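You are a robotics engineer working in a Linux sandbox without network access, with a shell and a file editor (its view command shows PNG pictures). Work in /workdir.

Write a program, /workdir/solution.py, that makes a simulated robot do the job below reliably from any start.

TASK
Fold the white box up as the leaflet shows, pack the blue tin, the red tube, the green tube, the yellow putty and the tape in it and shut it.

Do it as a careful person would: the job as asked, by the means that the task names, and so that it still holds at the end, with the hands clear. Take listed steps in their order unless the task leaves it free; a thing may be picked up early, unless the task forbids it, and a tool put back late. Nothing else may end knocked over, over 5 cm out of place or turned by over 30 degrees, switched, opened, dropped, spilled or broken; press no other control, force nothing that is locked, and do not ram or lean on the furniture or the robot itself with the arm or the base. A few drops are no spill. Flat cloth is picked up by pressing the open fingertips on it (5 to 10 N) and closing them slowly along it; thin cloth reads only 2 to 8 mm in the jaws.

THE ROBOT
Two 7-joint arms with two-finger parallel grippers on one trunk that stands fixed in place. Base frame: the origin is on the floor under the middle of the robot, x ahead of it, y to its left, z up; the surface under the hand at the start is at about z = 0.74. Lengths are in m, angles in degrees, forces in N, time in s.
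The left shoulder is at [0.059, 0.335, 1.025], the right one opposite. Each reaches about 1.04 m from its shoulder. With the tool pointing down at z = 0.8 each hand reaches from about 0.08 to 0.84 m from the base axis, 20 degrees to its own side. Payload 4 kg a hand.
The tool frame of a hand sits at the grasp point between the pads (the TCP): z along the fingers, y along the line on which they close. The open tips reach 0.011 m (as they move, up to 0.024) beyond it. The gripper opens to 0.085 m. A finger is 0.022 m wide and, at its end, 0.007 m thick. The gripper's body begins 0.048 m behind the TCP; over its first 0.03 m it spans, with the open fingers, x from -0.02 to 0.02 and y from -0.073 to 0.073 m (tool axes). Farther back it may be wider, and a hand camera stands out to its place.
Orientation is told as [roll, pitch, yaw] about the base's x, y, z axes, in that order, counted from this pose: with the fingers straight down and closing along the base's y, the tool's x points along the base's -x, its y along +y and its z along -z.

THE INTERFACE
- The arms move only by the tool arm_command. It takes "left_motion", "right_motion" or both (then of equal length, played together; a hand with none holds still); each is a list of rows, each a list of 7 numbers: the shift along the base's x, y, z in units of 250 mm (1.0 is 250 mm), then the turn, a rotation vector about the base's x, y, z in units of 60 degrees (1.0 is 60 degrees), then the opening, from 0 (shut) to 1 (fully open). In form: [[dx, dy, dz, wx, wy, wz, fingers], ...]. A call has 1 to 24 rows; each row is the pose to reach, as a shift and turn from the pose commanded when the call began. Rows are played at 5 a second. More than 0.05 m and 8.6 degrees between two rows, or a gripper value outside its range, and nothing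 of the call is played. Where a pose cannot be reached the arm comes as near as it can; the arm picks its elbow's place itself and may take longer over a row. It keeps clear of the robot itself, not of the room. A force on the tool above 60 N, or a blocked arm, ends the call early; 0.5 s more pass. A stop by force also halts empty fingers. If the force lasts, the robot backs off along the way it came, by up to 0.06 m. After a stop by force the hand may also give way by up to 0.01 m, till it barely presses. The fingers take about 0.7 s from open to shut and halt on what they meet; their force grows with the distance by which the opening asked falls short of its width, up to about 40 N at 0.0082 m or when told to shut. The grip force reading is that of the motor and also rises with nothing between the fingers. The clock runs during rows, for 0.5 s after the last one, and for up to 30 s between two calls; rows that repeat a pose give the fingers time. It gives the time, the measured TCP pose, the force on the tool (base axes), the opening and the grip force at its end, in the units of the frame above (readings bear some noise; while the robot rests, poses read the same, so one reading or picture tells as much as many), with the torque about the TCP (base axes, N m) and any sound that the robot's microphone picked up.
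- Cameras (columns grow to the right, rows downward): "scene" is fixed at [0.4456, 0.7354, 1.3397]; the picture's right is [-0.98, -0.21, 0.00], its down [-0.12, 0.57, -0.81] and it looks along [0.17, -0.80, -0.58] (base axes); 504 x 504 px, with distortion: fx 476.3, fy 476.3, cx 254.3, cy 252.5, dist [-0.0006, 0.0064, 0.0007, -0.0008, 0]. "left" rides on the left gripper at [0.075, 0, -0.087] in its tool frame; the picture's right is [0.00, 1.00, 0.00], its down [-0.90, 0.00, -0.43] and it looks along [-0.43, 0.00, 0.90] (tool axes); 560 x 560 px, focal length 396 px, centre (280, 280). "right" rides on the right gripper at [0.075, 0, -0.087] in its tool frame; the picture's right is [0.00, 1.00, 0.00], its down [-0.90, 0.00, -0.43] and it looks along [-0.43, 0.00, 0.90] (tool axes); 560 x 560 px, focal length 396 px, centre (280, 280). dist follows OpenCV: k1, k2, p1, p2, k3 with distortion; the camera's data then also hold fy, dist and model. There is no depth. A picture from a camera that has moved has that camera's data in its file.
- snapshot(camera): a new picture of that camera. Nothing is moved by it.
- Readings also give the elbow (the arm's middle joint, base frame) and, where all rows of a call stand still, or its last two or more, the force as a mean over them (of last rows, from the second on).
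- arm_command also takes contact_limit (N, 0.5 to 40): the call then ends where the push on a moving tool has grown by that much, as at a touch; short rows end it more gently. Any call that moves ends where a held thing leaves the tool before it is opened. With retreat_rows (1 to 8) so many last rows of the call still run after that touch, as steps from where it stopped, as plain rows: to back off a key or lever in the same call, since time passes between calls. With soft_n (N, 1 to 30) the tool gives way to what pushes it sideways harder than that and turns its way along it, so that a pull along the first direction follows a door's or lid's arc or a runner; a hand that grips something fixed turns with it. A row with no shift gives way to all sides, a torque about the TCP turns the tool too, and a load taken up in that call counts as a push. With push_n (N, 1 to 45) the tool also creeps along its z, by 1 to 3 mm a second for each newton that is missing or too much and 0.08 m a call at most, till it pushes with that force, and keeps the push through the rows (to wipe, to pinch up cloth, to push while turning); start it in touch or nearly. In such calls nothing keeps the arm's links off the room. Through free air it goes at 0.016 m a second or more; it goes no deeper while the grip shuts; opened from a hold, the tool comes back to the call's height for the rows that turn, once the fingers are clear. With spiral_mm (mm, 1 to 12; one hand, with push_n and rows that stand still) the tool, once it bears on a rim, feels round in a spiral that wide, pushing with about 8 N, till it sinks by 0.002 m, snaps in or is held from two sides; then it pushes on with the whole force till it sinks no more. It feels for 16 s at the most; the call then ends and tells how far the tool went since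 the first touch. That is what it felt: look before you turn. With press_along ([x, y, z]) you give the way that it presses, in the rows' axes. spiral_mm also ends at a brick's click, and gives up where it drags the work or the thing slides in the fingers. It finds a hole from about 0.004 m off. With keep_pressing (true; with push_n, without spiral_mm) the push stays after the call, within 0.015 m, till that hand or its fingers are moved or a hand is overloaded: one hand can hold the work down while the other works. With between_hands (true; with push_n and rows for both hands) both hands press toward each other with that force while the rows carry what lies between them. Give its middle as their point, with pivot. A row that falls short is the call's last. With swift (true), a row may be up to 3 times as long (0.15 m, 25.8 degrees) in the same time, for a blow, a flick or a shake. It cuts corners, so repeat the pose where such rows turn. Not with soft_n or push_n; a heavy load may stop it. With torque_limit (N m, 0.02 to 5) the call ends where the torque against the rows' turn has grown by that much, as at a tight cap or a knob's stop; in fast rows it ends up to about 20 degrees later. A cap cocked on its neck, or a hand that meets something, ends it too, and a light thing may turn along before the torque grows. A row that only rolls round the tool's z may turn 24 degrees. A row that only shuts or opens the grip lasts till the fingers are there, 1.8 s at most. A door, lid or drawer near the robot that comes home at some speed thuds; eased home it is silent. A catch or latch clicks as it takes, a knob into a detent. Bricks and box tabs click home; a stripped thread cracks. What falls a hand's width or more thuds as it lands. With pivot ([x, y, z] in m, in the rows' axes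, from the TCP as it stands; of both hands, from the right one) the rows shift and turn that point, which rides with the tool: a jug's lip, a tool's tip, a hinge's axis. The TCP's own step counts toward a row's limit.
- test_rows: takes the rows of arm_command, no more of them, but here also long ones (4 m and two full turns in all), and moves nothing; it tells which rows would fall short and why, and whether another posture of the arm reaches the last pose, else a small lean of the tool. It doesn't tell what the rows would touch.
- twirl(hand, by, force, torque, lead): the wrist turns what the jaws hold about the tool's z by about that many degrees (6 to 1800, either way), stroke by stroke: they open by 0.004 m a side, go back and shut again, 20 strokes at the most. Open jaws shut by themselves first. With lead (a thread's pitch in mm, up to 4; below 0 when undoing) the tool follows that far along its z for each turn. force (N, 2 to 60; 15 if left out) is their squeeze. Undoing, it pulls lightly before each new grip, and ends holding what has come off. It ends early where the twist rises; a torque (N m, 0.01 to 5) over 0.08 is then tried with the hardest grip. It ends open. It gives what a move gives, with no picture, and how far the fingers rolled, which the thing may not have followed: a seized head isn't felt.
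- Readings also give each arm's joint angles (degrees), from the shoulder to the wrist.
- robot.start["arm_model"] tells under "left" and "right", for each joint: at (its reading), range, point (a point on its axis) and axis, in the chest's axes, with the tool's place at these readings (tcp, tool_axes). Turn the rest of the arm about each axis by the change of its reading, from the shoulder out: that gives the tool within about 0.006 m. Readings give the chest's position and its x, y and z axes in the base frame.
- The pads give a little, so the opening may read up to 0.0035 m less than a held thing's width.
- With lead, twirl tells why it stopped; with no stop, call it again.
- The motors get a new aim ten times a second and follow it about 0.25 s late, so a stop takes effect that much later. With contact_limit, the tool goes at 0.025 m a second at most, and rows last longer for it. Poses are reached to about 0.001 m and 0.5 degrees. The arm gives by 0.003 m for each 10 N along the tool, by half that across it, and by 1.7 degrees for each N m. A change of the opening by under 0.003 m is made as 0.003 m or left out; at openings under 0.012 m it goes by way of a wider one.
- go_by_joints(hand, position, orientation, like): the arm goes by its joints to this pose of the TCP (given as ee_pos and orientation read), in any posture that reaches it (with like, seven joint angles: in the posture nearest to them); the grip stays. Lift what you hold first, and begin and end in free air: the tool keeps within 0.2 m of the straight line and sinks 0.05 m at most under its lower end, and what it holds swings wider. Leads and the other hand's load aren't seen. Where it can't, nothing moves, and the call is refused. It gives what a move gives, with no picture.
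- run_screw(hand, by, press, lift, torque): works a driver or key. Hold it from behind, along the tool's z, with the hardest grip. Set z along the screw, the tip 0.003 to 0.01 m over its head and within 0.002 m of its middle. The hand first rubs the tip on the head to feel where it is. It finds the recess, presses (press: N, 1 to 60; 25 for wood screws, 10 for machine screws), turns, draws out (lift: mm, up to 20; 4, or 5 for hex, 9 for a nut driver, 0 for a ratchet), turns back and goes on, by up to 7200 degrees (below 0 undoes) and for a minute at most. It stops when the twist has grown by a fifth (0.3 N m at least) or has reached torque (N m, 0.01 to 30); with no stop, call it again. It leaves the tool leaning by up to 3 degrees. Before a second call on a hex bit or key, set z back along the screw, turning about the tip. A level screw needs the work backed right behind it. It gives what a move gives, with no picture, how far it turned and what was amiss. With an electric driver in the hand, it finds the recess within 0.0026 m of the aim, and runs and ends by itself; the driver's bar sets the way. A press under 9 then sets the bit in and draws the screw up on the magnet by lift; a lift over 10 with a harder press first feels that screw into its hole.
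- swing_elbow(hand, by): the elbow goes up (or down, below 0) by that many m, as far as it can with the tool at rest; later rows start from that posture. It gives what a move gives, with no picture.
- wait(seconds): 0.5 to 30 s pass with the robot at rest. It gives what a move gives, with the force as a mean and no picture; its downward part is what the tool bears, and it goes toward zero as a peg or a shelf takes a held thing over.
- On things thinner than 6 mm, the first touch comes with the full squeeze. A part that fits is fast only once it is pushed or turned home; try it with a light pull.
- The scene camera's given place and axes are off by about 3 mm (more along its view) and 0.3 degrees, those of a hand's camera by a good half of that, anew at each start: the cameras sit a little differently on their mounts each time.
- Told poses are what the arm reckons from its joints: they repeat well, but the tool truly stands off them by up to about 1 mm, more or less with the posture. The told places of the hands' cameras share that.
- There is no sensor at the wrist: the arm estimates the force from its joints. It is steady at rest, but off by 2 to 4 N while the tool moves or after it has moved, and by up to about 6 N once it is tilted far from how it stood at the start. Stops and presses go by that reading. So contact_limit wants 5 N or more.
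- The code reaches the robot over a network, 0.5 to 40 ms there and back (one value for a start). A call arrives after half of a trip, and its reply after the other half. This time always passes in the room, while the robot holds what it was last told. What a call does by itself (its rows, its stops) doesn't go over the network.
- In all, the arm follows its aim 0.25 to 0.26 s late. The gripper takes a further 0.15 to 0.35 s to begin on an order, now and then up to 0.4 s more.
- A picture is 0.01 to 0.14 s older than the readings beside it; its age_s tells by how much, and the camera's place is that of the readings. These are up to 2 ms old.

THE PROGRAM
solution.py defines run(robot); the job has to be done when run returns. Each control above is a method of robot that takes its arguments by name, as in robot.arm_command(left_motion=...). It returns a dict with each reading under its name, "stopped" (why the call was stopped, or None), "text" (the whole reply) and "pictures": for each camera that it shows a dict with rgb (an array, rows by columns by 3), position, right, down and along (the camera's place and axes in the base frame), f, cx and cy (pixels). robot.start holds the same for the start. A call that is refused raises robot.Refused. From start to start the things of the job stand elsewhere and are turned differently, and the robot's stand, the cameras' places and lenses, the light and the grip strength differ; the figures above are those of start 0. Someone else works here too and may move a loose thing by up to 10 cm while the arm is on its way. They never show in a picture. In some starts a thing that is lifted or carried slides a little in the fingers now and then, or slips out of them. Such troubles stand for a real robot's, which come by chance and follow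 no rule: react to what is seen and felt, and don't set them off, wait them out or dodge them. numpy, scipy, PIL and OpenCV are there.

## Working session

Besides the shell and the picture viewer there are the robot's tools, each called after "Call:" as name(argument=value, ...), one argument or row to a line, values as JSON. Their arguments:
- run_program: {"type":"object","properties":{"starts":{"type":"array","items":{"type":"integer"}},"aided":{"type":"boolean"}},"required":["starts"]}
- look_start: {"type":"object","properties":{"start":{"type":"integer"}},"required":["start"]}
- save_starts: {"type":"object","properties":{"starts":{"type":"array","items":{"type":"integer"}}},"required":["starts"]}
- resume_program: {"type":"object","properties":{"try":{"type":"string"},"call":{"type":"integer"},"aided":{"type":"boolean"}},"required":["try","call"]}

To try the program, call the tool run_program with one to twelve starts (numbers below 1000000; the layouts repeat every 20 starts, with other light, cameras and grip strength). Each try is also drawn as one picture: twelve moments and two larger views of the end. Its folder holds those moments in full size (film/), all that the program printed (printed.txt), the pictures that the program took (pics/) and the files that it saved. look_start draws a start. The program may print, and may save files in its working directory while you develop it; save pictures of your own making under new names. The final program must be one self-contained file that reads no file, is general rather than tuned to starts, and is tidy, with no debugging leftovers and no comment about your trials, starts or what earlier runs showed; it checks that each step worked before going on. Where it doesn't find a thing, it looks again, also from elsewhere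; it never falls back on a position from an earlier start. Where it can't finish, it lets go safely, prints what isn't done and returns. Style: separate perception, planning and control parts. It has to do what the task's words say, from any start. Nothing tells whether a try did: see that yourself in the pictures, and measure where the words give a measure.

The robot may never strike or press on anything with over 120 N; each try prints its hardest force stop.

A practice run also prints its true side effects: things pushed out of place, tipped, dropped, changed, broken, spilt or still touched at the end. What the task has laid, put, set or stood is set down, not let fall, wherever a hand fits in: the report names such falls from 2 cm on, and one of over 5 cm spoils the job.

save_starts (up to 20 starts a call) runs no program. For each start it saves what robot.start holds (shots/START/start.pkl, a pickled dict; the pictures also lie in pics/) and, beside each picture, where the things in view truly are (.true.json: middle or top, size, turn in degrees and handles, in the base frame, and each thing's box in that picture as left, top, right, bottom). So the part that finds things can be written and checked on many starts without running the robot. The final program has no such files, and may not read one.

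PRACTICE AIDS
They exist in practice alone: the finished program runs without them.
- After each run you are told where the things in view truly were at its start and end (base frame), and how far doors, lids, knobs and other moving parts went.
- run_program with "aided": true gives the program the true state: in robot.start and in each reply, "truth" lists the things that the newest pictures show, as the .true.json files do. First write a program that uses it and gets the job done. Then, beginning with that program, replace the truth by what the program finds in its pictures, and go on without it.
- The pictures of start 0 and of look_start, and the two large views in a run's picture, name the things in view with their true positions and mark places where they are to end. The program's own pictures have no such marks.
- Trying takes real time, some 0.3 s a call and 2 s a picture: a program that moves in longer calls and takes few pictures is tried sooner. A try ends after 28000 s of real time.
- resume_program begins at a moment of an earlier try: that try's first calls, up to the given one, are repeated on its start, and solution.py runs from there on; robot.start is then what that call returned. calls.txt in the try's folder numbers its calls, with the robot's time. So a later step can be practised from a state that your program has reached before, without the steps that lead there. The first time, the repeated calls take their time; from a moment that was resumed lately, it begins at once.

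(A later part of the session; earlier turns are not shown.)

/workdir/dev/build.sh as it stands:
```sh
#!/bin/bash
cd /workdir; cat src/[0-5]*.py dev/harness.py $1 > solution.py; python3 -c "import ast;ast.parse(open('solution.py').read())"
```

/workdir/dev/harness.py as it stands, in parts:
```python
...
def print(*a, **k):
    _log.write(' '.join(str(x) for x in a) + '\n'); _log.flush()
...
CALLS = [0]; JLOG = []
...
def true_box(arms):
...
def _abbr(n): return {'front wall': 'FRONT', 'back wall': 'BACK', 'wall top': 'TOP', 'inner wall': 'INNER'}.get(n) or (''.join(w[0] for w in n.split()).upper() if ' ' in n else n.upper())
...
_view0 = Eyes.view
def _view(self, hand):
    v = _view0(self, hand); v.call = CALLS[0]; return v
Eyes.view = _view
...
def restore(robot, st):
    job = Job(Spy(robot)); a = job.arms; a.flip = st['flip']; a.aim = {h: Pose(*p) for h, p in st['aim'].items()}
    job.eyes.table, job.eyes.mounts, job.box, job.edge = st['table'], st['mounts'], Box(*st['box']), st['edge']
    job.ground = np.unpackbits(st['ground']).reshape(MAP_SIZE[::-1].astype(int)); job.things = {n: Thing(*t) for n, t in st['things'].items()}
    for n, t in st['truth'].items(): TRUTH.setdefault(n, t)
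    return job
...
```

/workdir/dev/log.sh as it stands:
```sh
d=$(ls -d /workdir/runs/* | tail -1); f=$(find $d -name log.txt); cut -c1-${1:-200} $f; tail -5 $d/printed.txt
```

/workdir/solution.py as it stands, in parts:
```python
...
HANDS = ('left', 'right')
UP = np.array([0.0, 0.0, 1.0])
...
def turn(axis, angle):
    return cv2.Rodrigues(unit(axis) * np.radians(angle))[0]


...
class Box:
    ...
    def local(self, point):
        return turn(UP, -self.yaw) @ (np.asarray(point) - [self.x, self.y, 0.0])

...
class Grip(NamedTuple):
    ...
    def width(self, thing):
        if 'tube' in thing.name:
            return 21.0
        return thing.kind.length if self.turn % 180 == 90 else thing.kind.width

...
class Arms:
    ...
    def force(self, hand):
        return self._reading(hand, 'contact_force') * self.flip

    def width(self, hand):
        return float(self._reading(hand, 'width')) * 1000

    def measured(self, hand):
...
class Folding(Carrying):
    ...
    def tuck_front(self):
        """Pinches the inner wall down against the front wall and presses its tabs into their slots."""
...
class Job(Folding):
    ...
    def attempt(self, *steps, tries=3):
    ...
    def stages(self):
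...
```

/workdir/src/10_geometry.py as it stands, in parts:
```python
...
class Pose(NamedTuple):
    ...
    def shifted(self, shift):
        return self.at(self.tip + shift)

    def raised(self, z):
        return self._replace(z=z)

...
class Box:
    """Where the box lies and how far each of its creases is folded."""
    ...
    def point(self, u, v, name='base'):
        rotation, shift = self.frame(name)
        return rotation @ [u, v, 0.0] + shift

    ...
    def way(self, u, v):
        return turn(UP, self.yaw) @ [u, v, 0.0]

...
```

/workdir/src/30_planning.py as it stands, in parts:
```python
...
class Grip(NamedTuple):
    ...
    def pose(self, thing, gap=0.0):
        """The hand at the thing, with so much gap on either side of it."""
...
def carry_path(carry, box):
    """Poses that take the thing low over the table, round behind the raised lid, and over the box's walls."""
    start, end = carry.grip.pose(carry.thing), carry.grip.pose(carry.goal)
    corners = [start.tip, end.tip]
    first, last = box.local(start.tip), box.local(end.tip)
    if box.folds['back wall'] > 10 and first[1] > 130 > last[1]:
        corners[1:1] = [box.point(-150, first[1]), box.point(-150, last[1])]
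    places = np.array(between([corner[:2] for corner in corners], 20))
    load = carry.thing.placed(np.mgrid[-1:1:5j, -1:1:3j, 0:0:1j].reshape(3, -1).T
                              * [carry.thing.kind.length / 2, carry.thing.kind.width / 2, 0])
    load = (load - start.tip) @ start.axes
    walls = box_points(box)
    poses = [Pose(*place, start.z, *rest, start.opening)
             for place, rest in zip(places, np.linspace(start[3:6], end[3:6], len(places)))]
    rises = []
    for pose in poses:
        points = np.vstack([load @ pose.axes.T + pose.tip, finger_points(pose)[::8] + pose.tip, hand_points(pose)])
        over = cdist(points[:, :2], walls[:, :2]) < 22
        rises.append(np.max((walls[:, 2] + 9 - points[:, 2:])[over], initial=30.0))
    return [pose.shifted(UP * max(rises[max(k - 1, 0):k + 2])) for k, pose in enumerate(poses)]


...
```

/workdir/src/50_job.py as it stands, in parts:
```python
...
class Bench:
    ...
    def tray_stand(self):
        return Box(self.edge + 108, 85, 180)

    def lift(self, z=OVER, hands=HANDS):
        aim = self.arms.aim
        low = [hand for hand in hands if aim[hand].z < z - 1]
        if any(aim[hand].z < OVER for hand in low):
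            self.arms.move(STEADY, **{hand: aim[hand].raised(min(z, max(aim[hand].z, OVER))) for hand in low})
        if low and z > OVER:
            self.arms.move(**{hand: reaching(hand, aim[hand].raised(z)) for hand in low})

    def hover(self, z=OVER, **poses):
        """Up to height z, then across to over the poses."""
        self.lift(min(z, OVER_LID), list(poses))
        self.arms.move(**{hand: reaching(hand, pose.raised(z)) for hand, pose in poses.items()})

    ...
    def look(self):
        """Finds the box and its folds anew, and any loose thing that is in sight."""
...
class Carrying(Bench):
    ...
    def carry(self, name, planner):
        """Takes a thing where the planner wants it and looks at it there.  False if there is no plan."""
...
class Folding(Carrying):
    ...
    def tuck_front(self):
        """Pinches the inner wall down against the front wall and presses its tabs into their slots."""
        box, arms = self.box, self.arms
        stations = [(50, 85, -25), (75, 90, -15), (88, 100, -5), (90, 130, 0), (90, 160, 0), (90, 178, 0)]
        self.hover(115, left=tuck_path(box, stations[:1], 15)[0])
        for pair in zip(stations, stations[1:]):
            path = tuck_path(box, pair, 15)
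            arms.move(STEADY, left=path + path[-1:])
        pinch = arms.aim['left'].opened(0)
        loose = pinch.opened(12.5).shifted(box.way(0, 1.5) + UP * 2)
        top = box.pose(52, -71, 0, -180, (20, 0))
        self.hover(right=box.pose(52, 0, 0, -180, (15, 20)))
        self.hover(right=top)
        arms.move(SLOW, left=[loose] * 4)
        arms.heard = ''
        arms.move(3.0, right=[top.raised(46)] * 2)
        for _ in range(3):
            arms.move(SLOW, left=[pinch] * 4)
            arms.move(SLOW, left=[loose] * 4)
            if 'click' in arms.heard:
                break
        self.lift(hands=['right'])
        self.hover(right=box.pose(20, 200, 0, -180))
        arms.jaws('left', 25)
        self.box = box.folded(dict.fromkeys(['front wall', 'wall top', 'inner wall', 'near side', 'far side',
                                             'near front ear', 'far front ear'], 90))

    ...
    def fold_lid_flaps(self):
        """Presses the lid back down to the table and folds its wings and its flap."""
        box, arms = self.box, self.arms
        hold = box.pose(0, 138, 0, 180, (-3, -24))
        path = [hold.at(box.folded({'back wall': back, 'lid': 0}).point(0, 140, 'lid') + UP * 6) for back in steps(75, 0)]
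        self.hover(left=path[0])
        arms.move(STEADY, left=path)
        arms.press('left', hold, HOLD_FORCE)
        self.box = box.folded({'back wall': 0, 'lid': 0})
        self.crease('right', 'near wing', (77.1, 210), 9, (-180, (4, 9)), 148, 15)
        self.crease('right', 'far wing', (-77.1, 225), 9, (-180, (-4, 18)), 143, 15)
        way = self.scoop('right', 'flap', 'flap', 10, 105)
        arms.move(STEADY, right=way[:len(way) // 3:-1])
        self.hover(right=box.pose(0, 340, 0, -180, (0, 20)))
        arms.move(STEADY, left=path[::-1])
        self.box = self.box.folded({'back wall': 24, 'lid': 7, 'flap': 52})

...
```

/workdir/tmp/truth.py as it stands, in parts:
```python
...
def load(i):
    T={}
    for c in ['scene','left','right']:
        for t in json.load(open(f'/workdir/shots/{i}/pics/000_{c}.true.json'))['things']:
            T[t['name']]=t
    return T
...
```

Call:
run_program(
  starts=[9],
  aided=true,
)

```text
start 9: the program ran to its end; ended at 764 s after 386 calls; force stops 0; side effects: none; picture: runs/035_start9/film.png
truly, at the start (base frame, m): white box middle [0.435, 0.039, 0.741], turned -179.0 degrees; blue tin middle [0.528, 0.34, 0.749], turned 142.0 degrees; white box inside top [0.435, 0.037, 0.742], turned -179.0 degrees; red tube middle [0.368, 0.287, 0.748], turned 13.0 degrees; green tube middle [0.438, -0.324, 0.748], turned 13.0 degrees; yellow putty middle [0.602, -0.139, 0.748], turned 39.0 degrees; tape middle [0.603, -0.275, 0.749], turned 103.0 degrees; white box left lid wing middle [0.535, -0.158, 0.741], turned to 0.0 degrees (shut 90.0, open 0.0); white box lid middle [0.439, -0.157, 0.741], turned to 0.0 degrees (shut 90.0, open 0.0); white box lid flap middle [0.441, -0.248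, 0.741], turned to 0.0 degrees (shut 90.0, open 0.0); white box left back ear middle [0.542, -0.059, 0.741], turned to 0.0 degrees (shut 90.0, open 0.0); white box inner wall middle [0.432, 0.192, 0.741], turned to -0.0 degrees (shut 90.0, open 0.0); white box back wall middle [0.437, -0.061, 0.741], turned to -0.0 degrees (shut 90.0, open 0.0); white box left front ear middle [0.539, 0.142, 0.741], turned to -0.0 degrees (shut 90.0, open 0.0); white box wall top middle [0.433, 0.166, 0.741], turned to -0.0 degrees (shut 90.0, open 0.0); white box front wall middle [0.433, 0.139, 0.741], turned to -0.0 degrees (shut 90.0, open 0.0)
truly, at the end (base frame, m): white box middle [0.36, 0.086, 0.741], turned -179.0 degrees; blue tin middle [0.528, 0.34, 0.749], turned 142.0 degrees; white box inside top [0.36, 0.085, 0.742], turned -179.0 degrees; red tube middle [0.367, 0.305, 0.748], turned 0.0 degrees; green tube middle [0.44, -0.356, 0.748], turned 0.0 degrees; yellow putty middle [0.602, -0.139, 0.748], turned 39.0 degrees; tape middle [0.603, -0.275, 0.749], turned 103.0 degrees; white box lid flap middle [0.364, -0.155, 0.868], turned to 23.1 degrees (shut 90.0, open 0.0); white box right lid wing middle [0.27, -0.087, 0.817], turned to 34.2 degrees (shut 90.0, open 0.0); white box lid middle [0.363, -0.089, 0.807], turned to 10.6 degrees (shut 90.0, open 0.0); white box left lid wing middle [0.458, -0.085, 0.814], turned to 22.7 degrees (shut 90.0, open 0.0); white box left back ear middle [0.416, 0.011, 0.766], turned to 82.7 degrees (shut 90.0, open 0.0); white box back wall middle [0.362, -0.011, 0.752], turned to 26.9 degrees (shut 90.0, open 0.0); white box right back ear middle [0.306, 0.009, 0.766], turned to 82.4 degrees (shut 90.0, open 0.0); white box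 left side middle [0.441, 0.088, 0.766], turned to 88.8 degrees (shut 90.0, open 0.0); white box right side middle [0.278, 0.085, 0.766], turned to 88.8 degrees (shut 90.0, open 0.0)
truly, parts that move: white box left lid wing turns from 90 (shut) to 0 (open) degrees: 0 at the start, 0 to 52.6 on the way, 22.7 at the end; white box lid turns from 90 (shut) to 0 (open) degrees: 0 at the start, -0.7 to 12 on the way, 10.6 at the end; white box lid flap turns from 90 (shut) to 0 (open) degrees: 0 at the start, 0 to 55.1 on the way, 23.1 at the end; white box left back ear turns from 90 (shut) to 0 (open) degrees: 0 at the start, -12.9 to 141.8 on the way, 82.7 at the end; white box inner wall turns from 90 (shut) to 0 (open) degrees: -0 at the start, -0 to 122.8 on the way, 97.3 at the end; white box back wall turns from 90 (shut) to 0 (open) degrees: -0 at the start, -1.8 to 80.3 on the way, 26.9 at the end; white box left front ear turns from 90 (shut) to 0 (open) degrees: -0 at the start, -12.9 to 143.1 on the way, 89.6 at the end; white box wall top turns from 90 (shut) to 0 (open) degrees: -0 at the start, -4.4 to 84.4 on the way, 81.7 at the end
```

```bash
cd /workdir; dev/log.sh 260
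```

```text
  survey flip 1.0 box [435.3  38.5 181.1] err [ 0.7 -0.9  0.1] edge 249.8
    b 528 340 142 z9 err 0.8 -0.3 0 | r 368 287 13 z8 err 0.6 -0.6 -0 | g 438 -324 13 z8 err 0.5 0.5 -1 | y 602 -139 39 z8 err 0.2 -0.2 3 | t 603 -275 103 z9 err 0.6 0.0 0
    close left red tube 368 287 13 z8 err 1.0 -0.4 -0
    carry red tube left turn 180 lean [0. 0.] gap 12 to [367.8 304.    0. ] call 16
    width 22.4
   !! stopped in row 6 (left hand): the force on the tool changed by as much as was asked; the commanded pose now lies on the row's line, as far along as the tool got
    close left red tube 367 305 0 z8 err 0.8 -1.3 1
    close right green tube 438 -324 13 z8 err -0.2 -0.4 -0
    carry green tube right turn 180 lean [0. 0.] gap 12 to [ 439.8 -356.    -0. ] call 32
    width 22.4
    close right green tube 440 -356 0 z8 err 0.1 -0.7 0
  look true 106 18 180.0/0 err [ 0.7 -1.   0.1]  t=74
  look true 96 16 179.7/0 err [ 0.3 -0.8  0.2]  t=88
== loosen_wing call 68
  look true 96 16 179.7/0 err [ 0.4 -0.9  0.2] NW=35 t=124
== loosen_far_side call 91
  look true 106 17 179.8/0 err [ 1.6 -0.7 -0. ] NS=1 NW=35 FS=24(31) FW=22(0) t=165
  look true 95 16 179.8/0 err [ 2.1 -0.9 -0.2] NS=1 NW=35 FS=24(31) FW=22(0) t=180
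== loosen_flap call 126
  look true 97 16 179.2/0 err [ 2.1 -1.  -0.1] FLAP=18(29) NS=1 NW=35 FS=24(31) FW=22(0) t=220
  look true 94 16 179.3/0 err [ 1.9 -1.3 -0. ] FLAP=18(29) NS=1 NW=35 FS=24(31) FW=22(0) t=235
== loosen_inner_wall call 161
  look true 95 16 179.9/0 err [ 2.5 -1.  -0.1] TOP=-1 INNER=17(31) FLAP=18(29) NS=1 NFE=1 NW=35 FS=24(31) FFE=1 FW=22(0) t=275
== fold_sides call 183
  look true 97 15 180.2/0 err [ 2.  -1.   0.2] TOP=-1 INNER=17(31) FLAP=18(29) NS=86 NFE=-9(0) NBE=-9(0) NW=34 FS=85 FFE=-1 FBE=-1 FW=22(0) t=388
== fold_ears call 216
  look true 98 15 180.3/0 err [ 1.5 -0.9  0.1] TOP=-1 INNER=18(31) FLAP=18(29) NS=83 NFE=84 NBE=82 NW=34 FS=81 FFE=84 FBE=83 FW=22(0) t=503
== roll_front call 256
   !! stopped in row 5 (left hand): the held thing left the tool; the commanded pose is now the measured one
== tuck_front call 274
   !! stopped in row 6 (left hand): the held thing left the tool; the commanded pose is now the measured one
   !! heard: click, click
  look true 97 13 178.9/0 err [ 1.1  0.4 -0.1] FRONT=89 TOP=84(90) INNER=95 FLAP=19(29) NS=89 NFE=90 NBE=82 NW=34 FS=89 FFE=90 FBE=83 FW=22(0) t=574
== shift_tray call 298
  look true 107 86 179.9/0 err [1.6 1.  0.4] FRONT=90 TOP=82(90) INNER=97(90) FLAP=19(29) NS=89 NFE=90 NBE=82 NW=34 FS=89 FFE=90 FBE=83 FW=22(0) t=589
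== fold_back call 309
== fold_lid_flaps call 321
   !! right hand out of reach, approached as far as the arm can: row 3 (row 3: joint 4 at its end (1 is at the shoulder); short by 0.011 m and 0.0 degrees)
  TROUBLE in fold_lid_flaps : a pose is out of reach call 328 {'left': array([359.1, -51.5,  -7.4, 180.3,   2.9,  24. ,   0. ]), 'right': array([ 232.2, -130. ,   53.5, -179.6,   -3.9,   -8.8,    0. ])}
  look true 109 85 180.3/0 err [0.9 1.2 0.1] FRONT=90 TOP=82(90) INNER=97(90) BACK=22(0) LID=9(0) FLAP=24 NS=89 NFE=90 NBE=82 NW=34 FS=89 FFE=90 FBE=83 FW=23(0) t=649
== fold_back call 337
== fold_lid_flaps call 349
   !! right hand out of reach, approached as far as the arm can: row 4 (row 4: joint 4 at its end (1 is at the shoulder); short by 0.011 m and 0.0 degrees)
  TROUBLE in fold_lid_flaps : a pose is out of reach call 355 {'left': array([360.4, -51.3,  -5. , 180.4,   2.8,  24. ,   0. ]), 'right': array([ 234.5, -129.5,   45.8, -179.6,   -3.1,   -8.4,    0. ])}
  look true 109 86 180.9/0 err [0.7 1.2 0.1] FRONT=90 TOP=82(90) INNER=97(90) BACK=24(0) LID=9(0) FLAP=24(29) NS=89 NFE=90 NBE=82 NW=34 FS=89 FFE=90 FBE=83 FW=23(0) t=711
== fold_back call 364
== fold_lid_flaps call 376
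   !! right hand out of reach, approached as far as the arm can: row 3 (row 3: joint 4 at its end (1 is at the shoulder); short by 0.011 m and 0.0 degrees)
  TROUBLE in fold_lid_flaps : a pose is out of reach call 382 {'left': array([362.1, -50.4,  -5. , 181. ,   2.6,  24. ,   0. ]), 'right': array([ 235.5, -129.8,   55.1, -179.2,   -3.8,   -9.2,    0. ])}
Stopped: a pose is out of reach.  Not done: fold the back wall, the wings and the flap, pack the blue tin, pack the red tube, pack the green tube, pack the yellow putty, pack the tape, shut the lid
== end call 386 real 385 cpu 26
```

```bash
cd /workdir; cat > dev/mk.py <<'E'
"""python3 dev/mk.py RUN CALL experiment.py : builds solution.py that resumes with the saved state"""
import sys, glob, pickle, zlib, base64
run = glob.glob('/workdir/runs/%s*' % sys.argv[1])[0]
st = pickle.load(open(glob.glob(run + '/**/states.pkl', recursive=True)[0], 'rb'))[int(sys.argv[2])]
src = ''.join(open(f).read() for f in sorted(glob.glob('/workdir/src/[0-5]*.py'))) + open('/workdir/dev/harness.py').read()
src += '\nimport zlib, base64\nSTATE = _pickle.loads(zlib.decompress(base64.b64decode(%r)))\n' % base64.b64encode(zlib.compress(pickle.dumps(st)))
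open('/workdir/solution.py', 'w').write(src + open(sys.argv[3]).read())
print(run.split('/')[-1])
E
cat >> dev/harness.py <<'E'
def verbose(job, names=None):
    """logs the truth after every move"""
    a = job.arms; m0 = a.move
    def move(*x, **k):
        m0(*x, **k); b = true_box(a)
        print('   ', ' '.join('%s%s F%s w%.0f' % (h[0].upper(), b.local(a.measured(h).tip).round(1), (turn(UP, -b.yaw) @ a.force(h)).round(), a.width(h)) for h in HANDS).replace('. ', ' ').replace('.]', ']').replace('  ', ' ').replace('  ', ' '),
              ' '.join('%s=%.0f' % (_abbr(n), v) for n, v in b.folds.items() if (n in names if names else abs(v) > 0.9)), 'box %.1f %.1f %.1f/%g' % (b.x, b.y, b.yaw, b.tilt))
    a.move = move
def rest_of(job, first):
    st = list(job.stages()); k = next(i for i, (t, s) in enumerate(st) if first in t)
    try:
        for t, s in st[k:]: job.attempt(*s)
    except Trouble as e: print('STOPPED', t, e)
    except Stop: pass
    print('== end call', CALLS[0])
FRONT = ['front wall', 'wall top', 'inner wall']
E
cat > dev/e4.py <<'E'
def run(robot):
    job = restore(robot, STATE); verbose(job, FRONT)
    job.tuck_front()
E
python3 dev/mk.py 035 274 dev/e4.py; sed -n 270,276p runs/035_start9/calls.txt | cut -c1-150
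```

```text
035_start9
270 527.6 s arm_command
271 533.1 s wait
272 536.2 s arm_command
273 537.0 s arm_command
274 537.7 s arm_command
275 538.9 s arm_command
276 541.4 s arm_command
```

Call:
resume_program(
  try="035_start9",
  call=274,
  aided=true,
)

```text
start 9: the program ran to its end; ended at 566 s after 16 calls; force stops 0; side effects: none; picture: runs/036_start9/film.png
truly, at the start (base frame, m): white box middle [0.435, 0.039, 0.741], turned -179.0 degrees; blue tin middle [0.528, 0.34, 0.749], turned 142.0 degrees; white box inside top [0.435, 0.037, 0.742], turned -179.0 degrees; red tube middle [0.368, 0.287, 0.748], turned 13.0 degrees; green tube middle [0.438, -0.324, 0.748], turned 13.0 degrees; yellow putty middle [0.602, -0.139, 0.748], turned 39.0 degrees; tape middle [0.603, -0.275, 0.749], turned 103.0 degrees; white box left lid wing middle [0.535, -0.158, 0.741], turned to 0.0 degrees (shut 90.0, open 0.0); white box lid middle [0.439, -0.157, 0.741], turned to 0.0 degrees (shut 90.0, open 0.0); white box lid flap middle [0.441, -0.248, 0.741], turned to 0.0 degrees (shut 90.0, open 0.0); white box left back ear middle [0.542, -0.059, 0.741], turned to 0.0 degrees (shut 90.0, open 0.0); white box inner wall middle [0.432, 0.192, 0.741], turned to -0.0 degrees (shut 90.0, open 0.0); white box back wall middle [0.437, -0.061, 0.741], turned to -0.0 degrees (shut 90.0, open 0.0); white box left front ear middle [0.539, 0.142, 0.741], turned to -0.0 degrees (shut 90.0, open 0.0); white box wall top middle [0.433, 0.166, 0.741], turned to -0.0 degrees (shut 90.0, open 0.0); white box front wall middle [0.433, 0.139, 0.741], turned to -0.0 degrees (shut 90.0, open 0.0)
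truly, at the end (base frame, m): white box middle [0.346, 0.013, 0.741], turned 179.0 degrees; blue tin middle [0.528, 0.34, 0.749], turned 142.0 degrees; white box inside top [0.346, 0.012, 0.742], turned 179.0 degrees; red tube middle [0.367, 0.305, 0.748], turned 0.0 degrees; green tube middle [0.44, -0.356, 0.748], turned 0.0 degrees; yellow putty middle [0.602, -0.139, 0.748], turned 39.0 degrees; white box left front ear middle [0.401, 0.085, 0.766], turned to 89.6 degrees (shut 90.0, open 0.0); white box wall top middle [0.348, 0.086, 0.79], turned to 84.6 degrees (shut 90.0, open 0.0); white box inner wall middle [0.348, 0.083, 0.766], turned to 94.5 degrees (shut 90.0, open 0.0); white box front wall middle [0.348, 0.089, 0.766], turned to 89.4 degrees (shut 90.0, open 0.0); white box left side middle [0.428, 0.011, 0.766], turned to 89.0 degrees (shut 90.0, open 0.0); white box lid middle [0.342, -0.182, 0.741], turned to -0.0 degrees (shut 90.0, open 0.0); white box right lid wing middle [0.249, -0.183, 0.752], turned to 34.3 degrees (shut 90.0, open 0.0); white box lid flap middle [0.339, -0.272, 0.748], turned to 18.8 degrees (shut 90.0, open 0.0); white box left lid wing middle [0.436, -0.188, 0.748], turned to 22.6 degrees (shut 90.0, open 0.0); white box back wall middle [0.344, -0.087, 0.741], turned to 0.0 degrees (shut 90.0, open 0.0)
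truly, parts that move: white box left lid wing turns from 90 (shut) to 0 (open) degrees: 0 at the start, 0 to 52.6 on the way, 22.6 at the end; white box lid turns from 90 (shut) to 0 (open) degrees: 0 at the start, -0.7 to 2.7 on the way, -0 at the end; white box lid flap turns from 90 (shut) to 0 (open) degrees: 0 at the start, 0 to 55.1 on the way, 18.8 at the end; white box left back ear turns from 90 (shut) to 0 (open) degrees: 0 at the start, -12.9 to 141.8 on the way, 83 at the end; white box inner wall turns from 90 (shut) to 0 (open) degrees: -0 at the start, -0 to 123.2 on the way, 94.5 at the end; white box back wall turns from 90 (shut) to 0 (open) degrees: -0 at the start, -1.8 to 1.2 on the way, 0 at the end; white box left front ear turns from 90 (shut) to 0 (open) degrees: -0 at the start, -12.9 to 143.1 on the way, 89.6 at the end; white box wall top turns from 90 (shut) to 0 (open) degrees: -0 at the start, -4.4 to 84.6 on the way, 84.6 at the end
```

```bash
cd /workdir; dev/log.sh 260
```

```text
== tuck_front call 0
    L[-40.9 -98.6 114.3] F[1 1 0] w32 R[-2.2 30.6 2.9] F[ 3 -0 20] w0 FRONT=51 TOP=23 INNER=69 box 348.3 15.7 180.2/0
    L[-42.3 -72.3 60.6] F[-0 -3 6] w35 R[-2.1 30.5 2.9] F[ 3 0 20] w0 FRONT=71 TOP=26 INNER=73 box 348.5 15.6 180.2/0
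    L[-42.4 -60.3 49 ] F[-0 -2 2] w35 R[-2.1 30.6 2.9] F[ 3 -0 20] w0 FRONT=89 TOP=26 INNER=80 box 348.4 15.7 180.2/0
    L[-42.9 -62.2 35.6] F[-1 -5 6] w28 R[-2 30.6 2.9] F[ 3 0 20] w0 FRONT=91 TOP=31 INNER=103 box 348.5 15.7 180.2/0
    L[-43.2 -68.2 28.8] F[ 0 -4 12] w17 R[-2.2 30.6 2.9] F[ 3 0 20] w0 FRONT=90 TOP=45 INNER=115 box 348.4 15.7 180.2/0
    L[-43.6 -72.1 23.8] F[-1 -3 8] w8 R[-2.3 30.5 2.9] F[ 3 0 20] w0 FRONT=90 TOP=54 INNER=123 box 348.3 15.6 180.2/0
    L[-43.4 -72.3 22.8] F[-1 -3 6] w8 R[-0.6 31.7 74.5] F[ 0 -0 -2] w0 FRONT=90 TOP=57 INNER=122 box 348.4 15.6 180.2/0
    L[-43.2 -72.5 22.2] F[-1 -2 5] w8 R[51 1.4 73 ] F[2 0 0] w0 FRONT=90 TOP=58 INNER=122 box 348.4 15.1 180.2/0
    L[-43.3 -72.5 22.1] F[-1 -2 5] w8 R[ 51.4 -69.9 72.8] F[ 1 0 -0] w0 FRONT=90 TOP=58 INNER=121 box 348.3 14.9 180.2/0
    L[-43.3 -70.3 21.9] F[-0 -1 -0] w13 R[ 51.6 -69.1 72.7] F[ 1 1 -0] w0 FRONT=90 TOP=51 INNER=119 box 348.5 15.3 180.2/0
    L[-42.7 -71.6 21.9] F[-1 -4 -1] w13 R[ 52.2 -70.3 55 ] F[ 4 5 24] w0 FRONT=89 TOP=75 INNER=98 box 349.0 15.0 180.0/2
    L[-43.7 -72.4 21.4] F[-1 -3 2] w8 R[ 51.2 -69.2 55 ] F[ 4 6 24] w0 FRONT=90 TOP=73 INNER=107 box 348.0 15.0 180.0/1
   !! heard: click, click
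    L[-42.3 -73.3 22.1] F[-1 -2 -1] w12 R[ 51.1 -71.7 53.1] F[ 2 4 18] w0 FRONT=90 TOP=85 INNER=94 box 347.0 13.0 179.0/4
    L[-42.8 -72.1 22.5] F[-0 -1 -0] w12 R[ 52.2 -70.8 73.5] F[ 1 0 -3] w0 FRONT=89 TOP=85 INNER=94 box 347.5 13.6 179.5/0
    L[-42.7 -73.1 22.6] F[ 0 -0 -0] w12 R[ 11.3 200.7 73.5] F[ 1 -1 -1] w0 FRONT=89 TOP=85 INNER=94 box 346.5 13.4 178.6/0
    L[-42.8 -73 22.5] F[-0 -1 -0] w25 R[ 11 200.1 73.1] F[ 1 -1 -1] w0 FRONT=89 TOP=85 INNER=94 box 346.5 13.4 178.6/0
```

```bash
cd /workdir; python3 - <<'E'
p='/workdir/src/50_job.py'; s=open(p).read()
s=s.replace('''        self.lift(hands=['right'])
        self.hover(right=box.pose(20, 200, 0, -180))
''','''        arms.move(3.0, right=[top.raised(41).shifted(box.way(0, 3))] * 2)
        self.lift(hands=['right'])
        self.hover(right=box.pose(20, 200, 0, -180))
''')
s=s.replace("return Box(self.edge + 108, 85, 180)","return Box(max(self.edge + 108, 378), 85, 180)")
s=s.replace("9, (-180, (4, 9)), 148, 15)","9, (-180, (0, 9)), 148, 15)")
open(p,'w').write(s)
E
cat > dev/e4.py <<'E'
def run(robot):
    job = restore(robot, STATE); verbose(job, FRONT)
    job.tuck_front(); del job.arms.move
    job.look(); rest_of(job, 'move the tray')
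E
python3 dev/mk.py 035 274 dev/e4.py
```

```text
035_start9
```

Call:
resume_program(
  try="035_start9",
  call=274,
  aided=true,
)

```text
start 9: the program ran to its end; ended at 973 s after 245 calls; force stops 0; side effects: none; picture: runs/037_start9/film.png
truly, at the start (base frame, m): white box middle [0.435, 0.039, 0.741], turned -179.0 degrees; blue tin middle [0.528, 0.34, 0.749], turned 142.0 degrees; white box inside top [0.435, 0.037, 0.742], turned -179.0 degrees; red tube middle [0.368, 0.287, 0.748], turned 13.0 degrees; green tube middle [0.438, -0.324, 0.748], turned 13.0 degrees; yellow putty middle [0.602, -0.139, 0.748], turned 39.0 degrees; tape middle [0.603, -0.275, 0.749], turned 103.0 degrees; white box left lid wing middle [0.535, -0.158, 0.741], turned to 0.0 degrees (shut 90.0, open 0.0); white box lid middle [0.439, -0.157, 0.741], turned to 0.0 degrees (shut 90.0, open 0.0); white box lid flap middle [0.441, -0.248, 0.741], turned to 0.0 degrees (shut 90.0, open 0.0); white box left back ear middle [0.542, -0.059, 0.741], turned to 0.0 degrees (shut 90.0, open 0.0); white box inner wall middle [0.432, 0.192, 0.741], turned to -0.0 degrees (shut 90.0, open 0.0); white box back wall middle [0.437, -0.061, 0.741], turned to -0.0 degrees (shut 90.0, open 0.0); white box left front ear middle [0.539, 0.142, 0.741], turned to -0.0 degrees (shut 90.0, open 0.0); white box wall top middle [0.433, 0.166, 0.741], turned to -0.0 degrees (shut 90.0, open 0.0); white box front wall middle [0.433, 0.139, 0.741], turned to -0.0 degrees (shut 90.0, open 0.0)
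truly, at the end (base frame, m): white box middle [0.381, 0.089, 0.741], turned -178.0 degrees; white box inside top [0.381, 0.088, 0.742], turned -178.0 degrees; white box wall top middle [0.379, 0.162, 0.79], turned to 82.2 degrees (shut 90.0, open 0.0); white box lid middle [0.381, 0.083, 0.791], turned to 91.5 degrees (shut 90.0, open 0.0); white box lid flap middle [0.379, 0.155, 0.772], turned to 88.0 degrees (shut 90.0, open 0.0); white box inner wall middle [0.379, 0.159, 0.767], turned to 96.9 degrees (shut 90.0, open 0.0); white box front wall middle [0.379, 0.165, 0.766], turned to 89.5 degrees (shut 90.0, open 0.0); white box left lid wing middle [0.459, 0.089, 0.772], turned to 87.7 degrees (shut 90.0, open 0.0); white box left side middle [0.462, 0.092, 0.766], turned to 89.1 degrees (shut 90.0, open 0.0); white box back wall middle [0.383, 0.012, 0.766], turned to 87.4 degrees (shut 90.0, open 0.0); white box right lid wing middle [0.303, 0.084, 0.772], turned to 88.1 degrees (shut 90.0, open 0.0); white box right side middle [0.299, 0.087, 0.766], turned to 89.1 degrees (shut 90.0, open 0.0); white box left back ear middle [0.438, 0.018, 0.766], turned to 89.5 degrees (shut 90.0, open 0.0); box leaflet middle [0.769, 0.047, 0.873], turned -93.0 degrees; frame thumb nut middle [0.556, 0.48, 0.746], turned -90.0 degrees
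truly, parts that move: white box left lid wing turns from 90 (shut) to 0 (open) degrees: 0 at the start, 0 to 143.3 on the way, 87.7 at the end; white box lid turns from 90 (shut) to 0 (open) degrees: 0 at the start, 0 to 91.5 on the way, 91.5 at the end; white box lid flap turns from 90 (shut) to 0 (open) degrees: 0 at the start, 0 to 107.6 on the way, 88 at the end; white box left back ear turns from 90 (shut) to 0 (open) degrees: 0 at the start, 0 to 90 on the way, 89.5 at the end; white box inner wall turns from 90 (shut) to 0 (open) degrees: -0 at the start, -0 to 123 on the way, 96.9 at the end; white box back wall turns from 90 (shut) to 0 (open) degrees: -0 at the start, -1.9 to 90.5 on the way, 87.4 at the end; white box left front ear turns from 90 (shut) to 0 (open) degrees: -0 at the start, -0 to 91.5 on the way, 89.6 at the end; white box wall top turns from 90 (shut) to 0 (open) degrees: -0 at the start, -0 to 85.5 on the way, 82.2 at the end
```

```bash
cd /workdir; dev/log.sh 260 | tail -n +11
```

```text
    L[-42.8 -70.3 22.5] F[-1 1 2] w13 R[ 51.1 -69.9 73.5] F[1 1 0] w0 FRONT=90 TOP=51 INNER=119 box 348.4 15.1 180.3/0
    L[-44.2 -70.7 22.1] F[-1 -2 1] w13 R[ 49.4 -71 54.8] F[ 2 4 22] w0 FRONT=89 TOP=76 INNER=96 box 348.0 15.0 181.0/1
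    L[-43 -72.5 21.6] F[-0 -3 5] w8 R[ 50.6 -69.6 55 ] F[ 2 5 23] w0 FRONT=90 TOP=74 INNER=107 box 348.0 15.0 180.0/1
   !! heard: click, click
    L[-42.9 -72.6 22.2] F[-0 -2 -1] w13 R[ 51 -70.5 53.1] F[ 0 4 19] w0 FRONT=90 TOP=84 INNER=95 box 347.0 14.0 179.0/3
    L[-43.1 -72.3 22.4] F[-0 -2 -1] w13 R[ 50.9 -70.3 52.6] F[ 1 4 27] w0 FRONT=90 TOP=86 INNER=95 box 347.0 14.0 179.0/3
    L[-43.7 -71.6 22.5] F[ 0 -0 -0] w13 R[ 50.9 -67.4 73.9] F[ 0 1 -2] w0 FRONT=89 TOP=84 INNER=95 box 347.2 14.2 179.5/0
    L[-43.6 -72 22.5] F[-0 0 -0] w13 R[ 12.6 200.6 74 ] F[ 1 -2 -1] w0 FRONT=89 TOP=84 INNER=95 box 346.7 14.1 179.0/0
    L[-43.7 -72 22.5] F[ 0 -0 -0] w25 R[ 12.4 200.4 73.8] F[ 1 -2 -1] w0 FRONT=89 TOP=84 INNER=95 box 346.7 14.1 179.0/0
  look true 97 14 179.0/0 err [1.3 0.8 0. ] FRONT=89 TOP=84(90) INNER=95 FLAP=19(29) NS=89 NFE=90 NBE=82 NW=34 FS=89 FFE=90 FBE=83 FW=23(0) t=572
== shift_tray call 24
  look true 127 85 180.0/0 err [1.9 1.1 0.1] FRONT=90 TOP=82(90) INNER=97(90) FLAP=19(29) NS=89 NFE=90 NBE=82 NW=34 FS=89 FFE=90 FBE=83 FW=23(0) t=586
== fold_back call 35
== fold_lid_flaps call 47
  look true 129 84 180.2/0 err [ 1.7  0.7 -0.2] FRONT=90 TOP=82(90) INNER=97(90) BACK=21 LID=9 FLAP=54 NS=89 NFE=90 NBE=82 NW=88 FS=89 FFE=90 FBE=83 FW=86 t=705
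== pack blue tin call 77
    close left blue tin 528 340 142 z9 err -0.0 -1.6 0
    carry blue tin left turn 90 lean [0. 0.] gap 12 to [362.7 119.5  -0.1] call 82
    width 74.0
    close left blue tin 363 122 179 z11 err -0.1 -1.5 0
== pack red tube call 92
    close left red tube 367 305 0 z8 err 0.7 -1.3 1
    carry red tube left turn 180 lean [0. 0.] gap 12 to [358.6  67.5  -0.1] call 98
    width 22.4
    close left red tube 359 68 -1 z10 err -0.4 -1.6 0
== pack green tube call 108
    close right green tube 440 -356 0 z8 err 0.4 -1.0 1
    carry green tube right turn 180 lean [0. 0.] gap 12 to [358.6  29.5  -0.1] call 114
    width 22.4
   !! stopped in row 14 (right hand): the held thing left the tool; the commanded pose is now the measured one
  TROUBLE in pack : stopped in row 14 (right hand): the held thing left the tool; the commanded pose is now the measured one call 119 {'left': array([359.8, 469.8, 169.6, 180. ,   0. ,   0.1,  85. ]), 'right': array([ 529.7, -215.3,   56.9, -179.4,   -0.1,    
  look true 129 84 180.1/0 err [ 1.5  0.6 -0.1] FRONT=90 TOP=82(90) INNER=97(90) BACK=21 LID=9 FLAP=54 NS=89 NFE=90 NBE=82 NW=88 FS=89 FFE=90 FBE=83 FW=86 t=780
== pack green tube call 128
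    close right green tube None
    close right green tube 504 -238 10 z8 err -0.2 -0.1 -1
    carry green tube right turn 180 lean [0. 0.] gap 12 to [358.7  29.4   0. ] call 142
    width 22.4
    close right green tube 358 30 1 z10 err -0.3 -0.3 -1
== pack yellow putty call 153
    close right yellow putty 602 -139 39 z8 err 0.9 -0.6 -1
    carry yellow putty right turn 0 lean [0. 0.] gap 12 to [429.6  45.5 180. ] call 159
    width 32.1
   !! stopped in row 6 (right hand): the force on the tool changed by as much as was asked; the commanded pose now lies on the row's line, as far along as the tool got
    close right yellow putty 429 46 0 z11 err -2.5 -2.5 -5
== pack tape call 169
    close right tape 603 -275 103 z9 err 0.7 -1.0 0
    carry tape right turn 180 lean [0. 0.] gap 12 to [427.6 105.5   0. ] call 175
    width 42.4
   !! stopped in row 16 (right hand): the held thing left the tool; the commanded pose is now the measured one
  TROUBLE in pack : stopped in row 16 (right hand): the held thing left the tool; the commanded pose is now the measured one call 180 {'left': array([359.5, 470.4, 170. , 179.7,   0.1,   0.1,  85. ]), 'right': array([ 530.7,  -85.2,   31.3, -163.7,   -0.1,    
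  look true 129 84 180.1/0 err [ 1.3  0.8 -0. ] FRONT=90 TOP=82(90) INNER=97(90) BACK=21 LID=9 FLAP=54 NS=89 NFE=90 NBE=82 NW=88 FS=89 FFE=90 FBE=83 FW=86 t=874
== pack tape call 189
    close right tape None
    close right tape 529 -139 86 z9 err 0.6 -0.6 0
    carry tape right turn 180 lean [0. 0.] gap 5 to [427.4 105.7   0.1] call 204
    width 44.8
    close right tape 428 108 149 z11 err -1.1 0.1 0
  look true 131 86 181.5/0 err [ 1.3  1.1 -0.1] FRONT=90 TOP=82(90) INNER=97(90) BACK=21 LID=9 FLAP=54 NS=89 NFE=90 NBE=82 NW=88 FS=89 FFE=90 FBE=83 FW=86 t=927
== shut_lid call 221
  look true 131 89 181.6/0 err [1.9 0.4 0.3] FRONT=90 TOP=82(90) INNER=97(90) BACK=87 LID=92 FLAP=88 NS=89 NFE=90 NBE=90 NW=88 FS=89 FFE=90 FBE=90 FW=88 t=973
== end call 245
```

View /workdir/runs/037_start9/film.png

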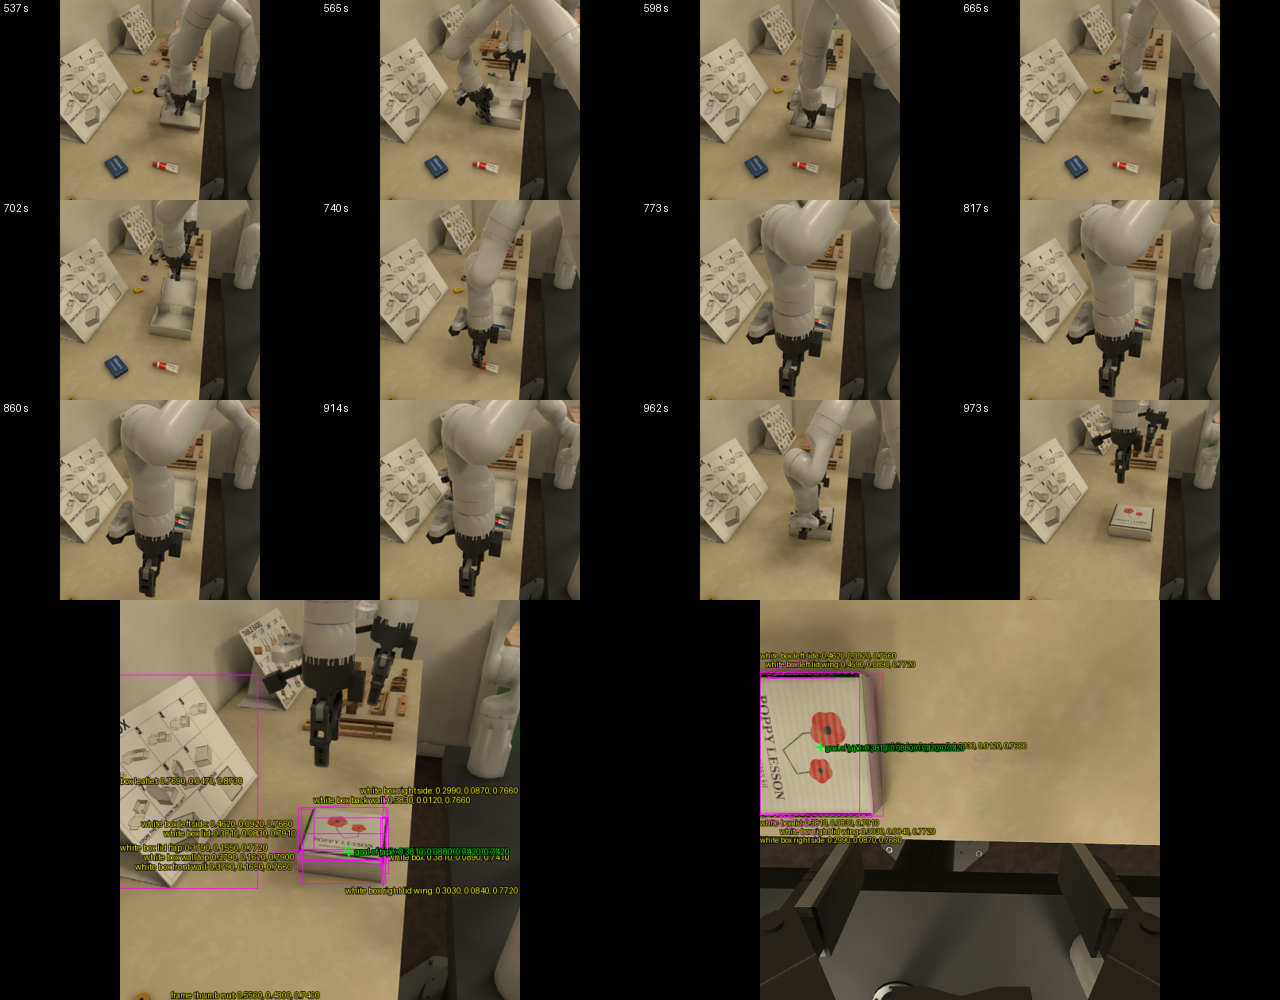

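```bash
cd /workdir; ls runs/037_start9/pics | grep png | tr '\n' ' '; cat runs/037_start9/printed.txt; sed -n '388,396p;449,456p' runs/037_start9/calls.txt
```

```text
343_left.png 344_right.png 354_left.png 355_right.png 400_left.png 401_right.png 406_left.png 416_left.png 422_left.png 433_left.png 439_right.png 445_scene.png 452_left.png 453_right.png 458_right.png 461_left.png 462_right.png 467_right.png 479_right.png 485_right.png 495_right.png 501_right.png 508_scene.png 515_left.png 516_right.png 521_right.png 524_left.png 525_right.png 531_right.png 543_right.png 548_left.png 549_right.png 573_left.png 574_right.png 388 763.3 s snapshot
389 764.8 s arm_command
390 766.5 s arm_command
391 768.2 s arm_command
392 769.3 s arm_command
393 772.5 s arm_command
394 772.6 s snapshot
395 774.1 s arm_command
396 775.0 s arm_command
449 856.4 s snapshot
450 857.9 s arm_command
451 859.6 s arm_command
452 861.9 s arm_command
453 863.0 s arm_command
454 866.6 s arm_command
455 866.6 s snapshot
456 867.9 s arm_command
```

```bash
cd /workdir; python3 - <<'E'
p='/workdir/src/50_job.py'; s=open(p).read()
s=s.replace('''        arms.move(3.0, right=[top.raised(41).shifted(box.way(0, 3))] * 2)
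''','')
open(p,'w').write(s)
p='/workdir/src/30_planning.py'; s=open(p).read()
s=s.replace('''        corners[1:1] = [box.point(-150, first[1]), box.point(-150, last[1])]''','''        u = -163 if 'tube' in carry.thing.name else -150
        corners[1:1] = [box.point(u, first[1]), box.point(u, last[1])]''')
open(p,'w').write(s)
p='/workdir/dev/harness.py'; s=open(p).read()
s=s.replace("v = _view0(self, hand); v.call = CALLS[0]; return v","v = _view0(self, hand); v.call = self.arms.robot.npic - 1; return v")
open(p,'w').write(s)
E
cat > dev/logs.sh <<'E'
#!/bin/bash
# logs of the last run_program call; $1 = width, $2 = grep -v pattern
n=$(ls /workdir/runs | tail -1 | cut -c1-3)
for d in /workdir/runs/${n}_*; do echo "######## $(basename $d)"; cut -c1-${1:-200} $d/log.txt | grep -vE "${2:-^zzz}"; tail -3 $d/printed.txt; done
E
chmod +x dev/logs.sh; dev/build.sh dev/e0.py
```

```text
(no output)
```

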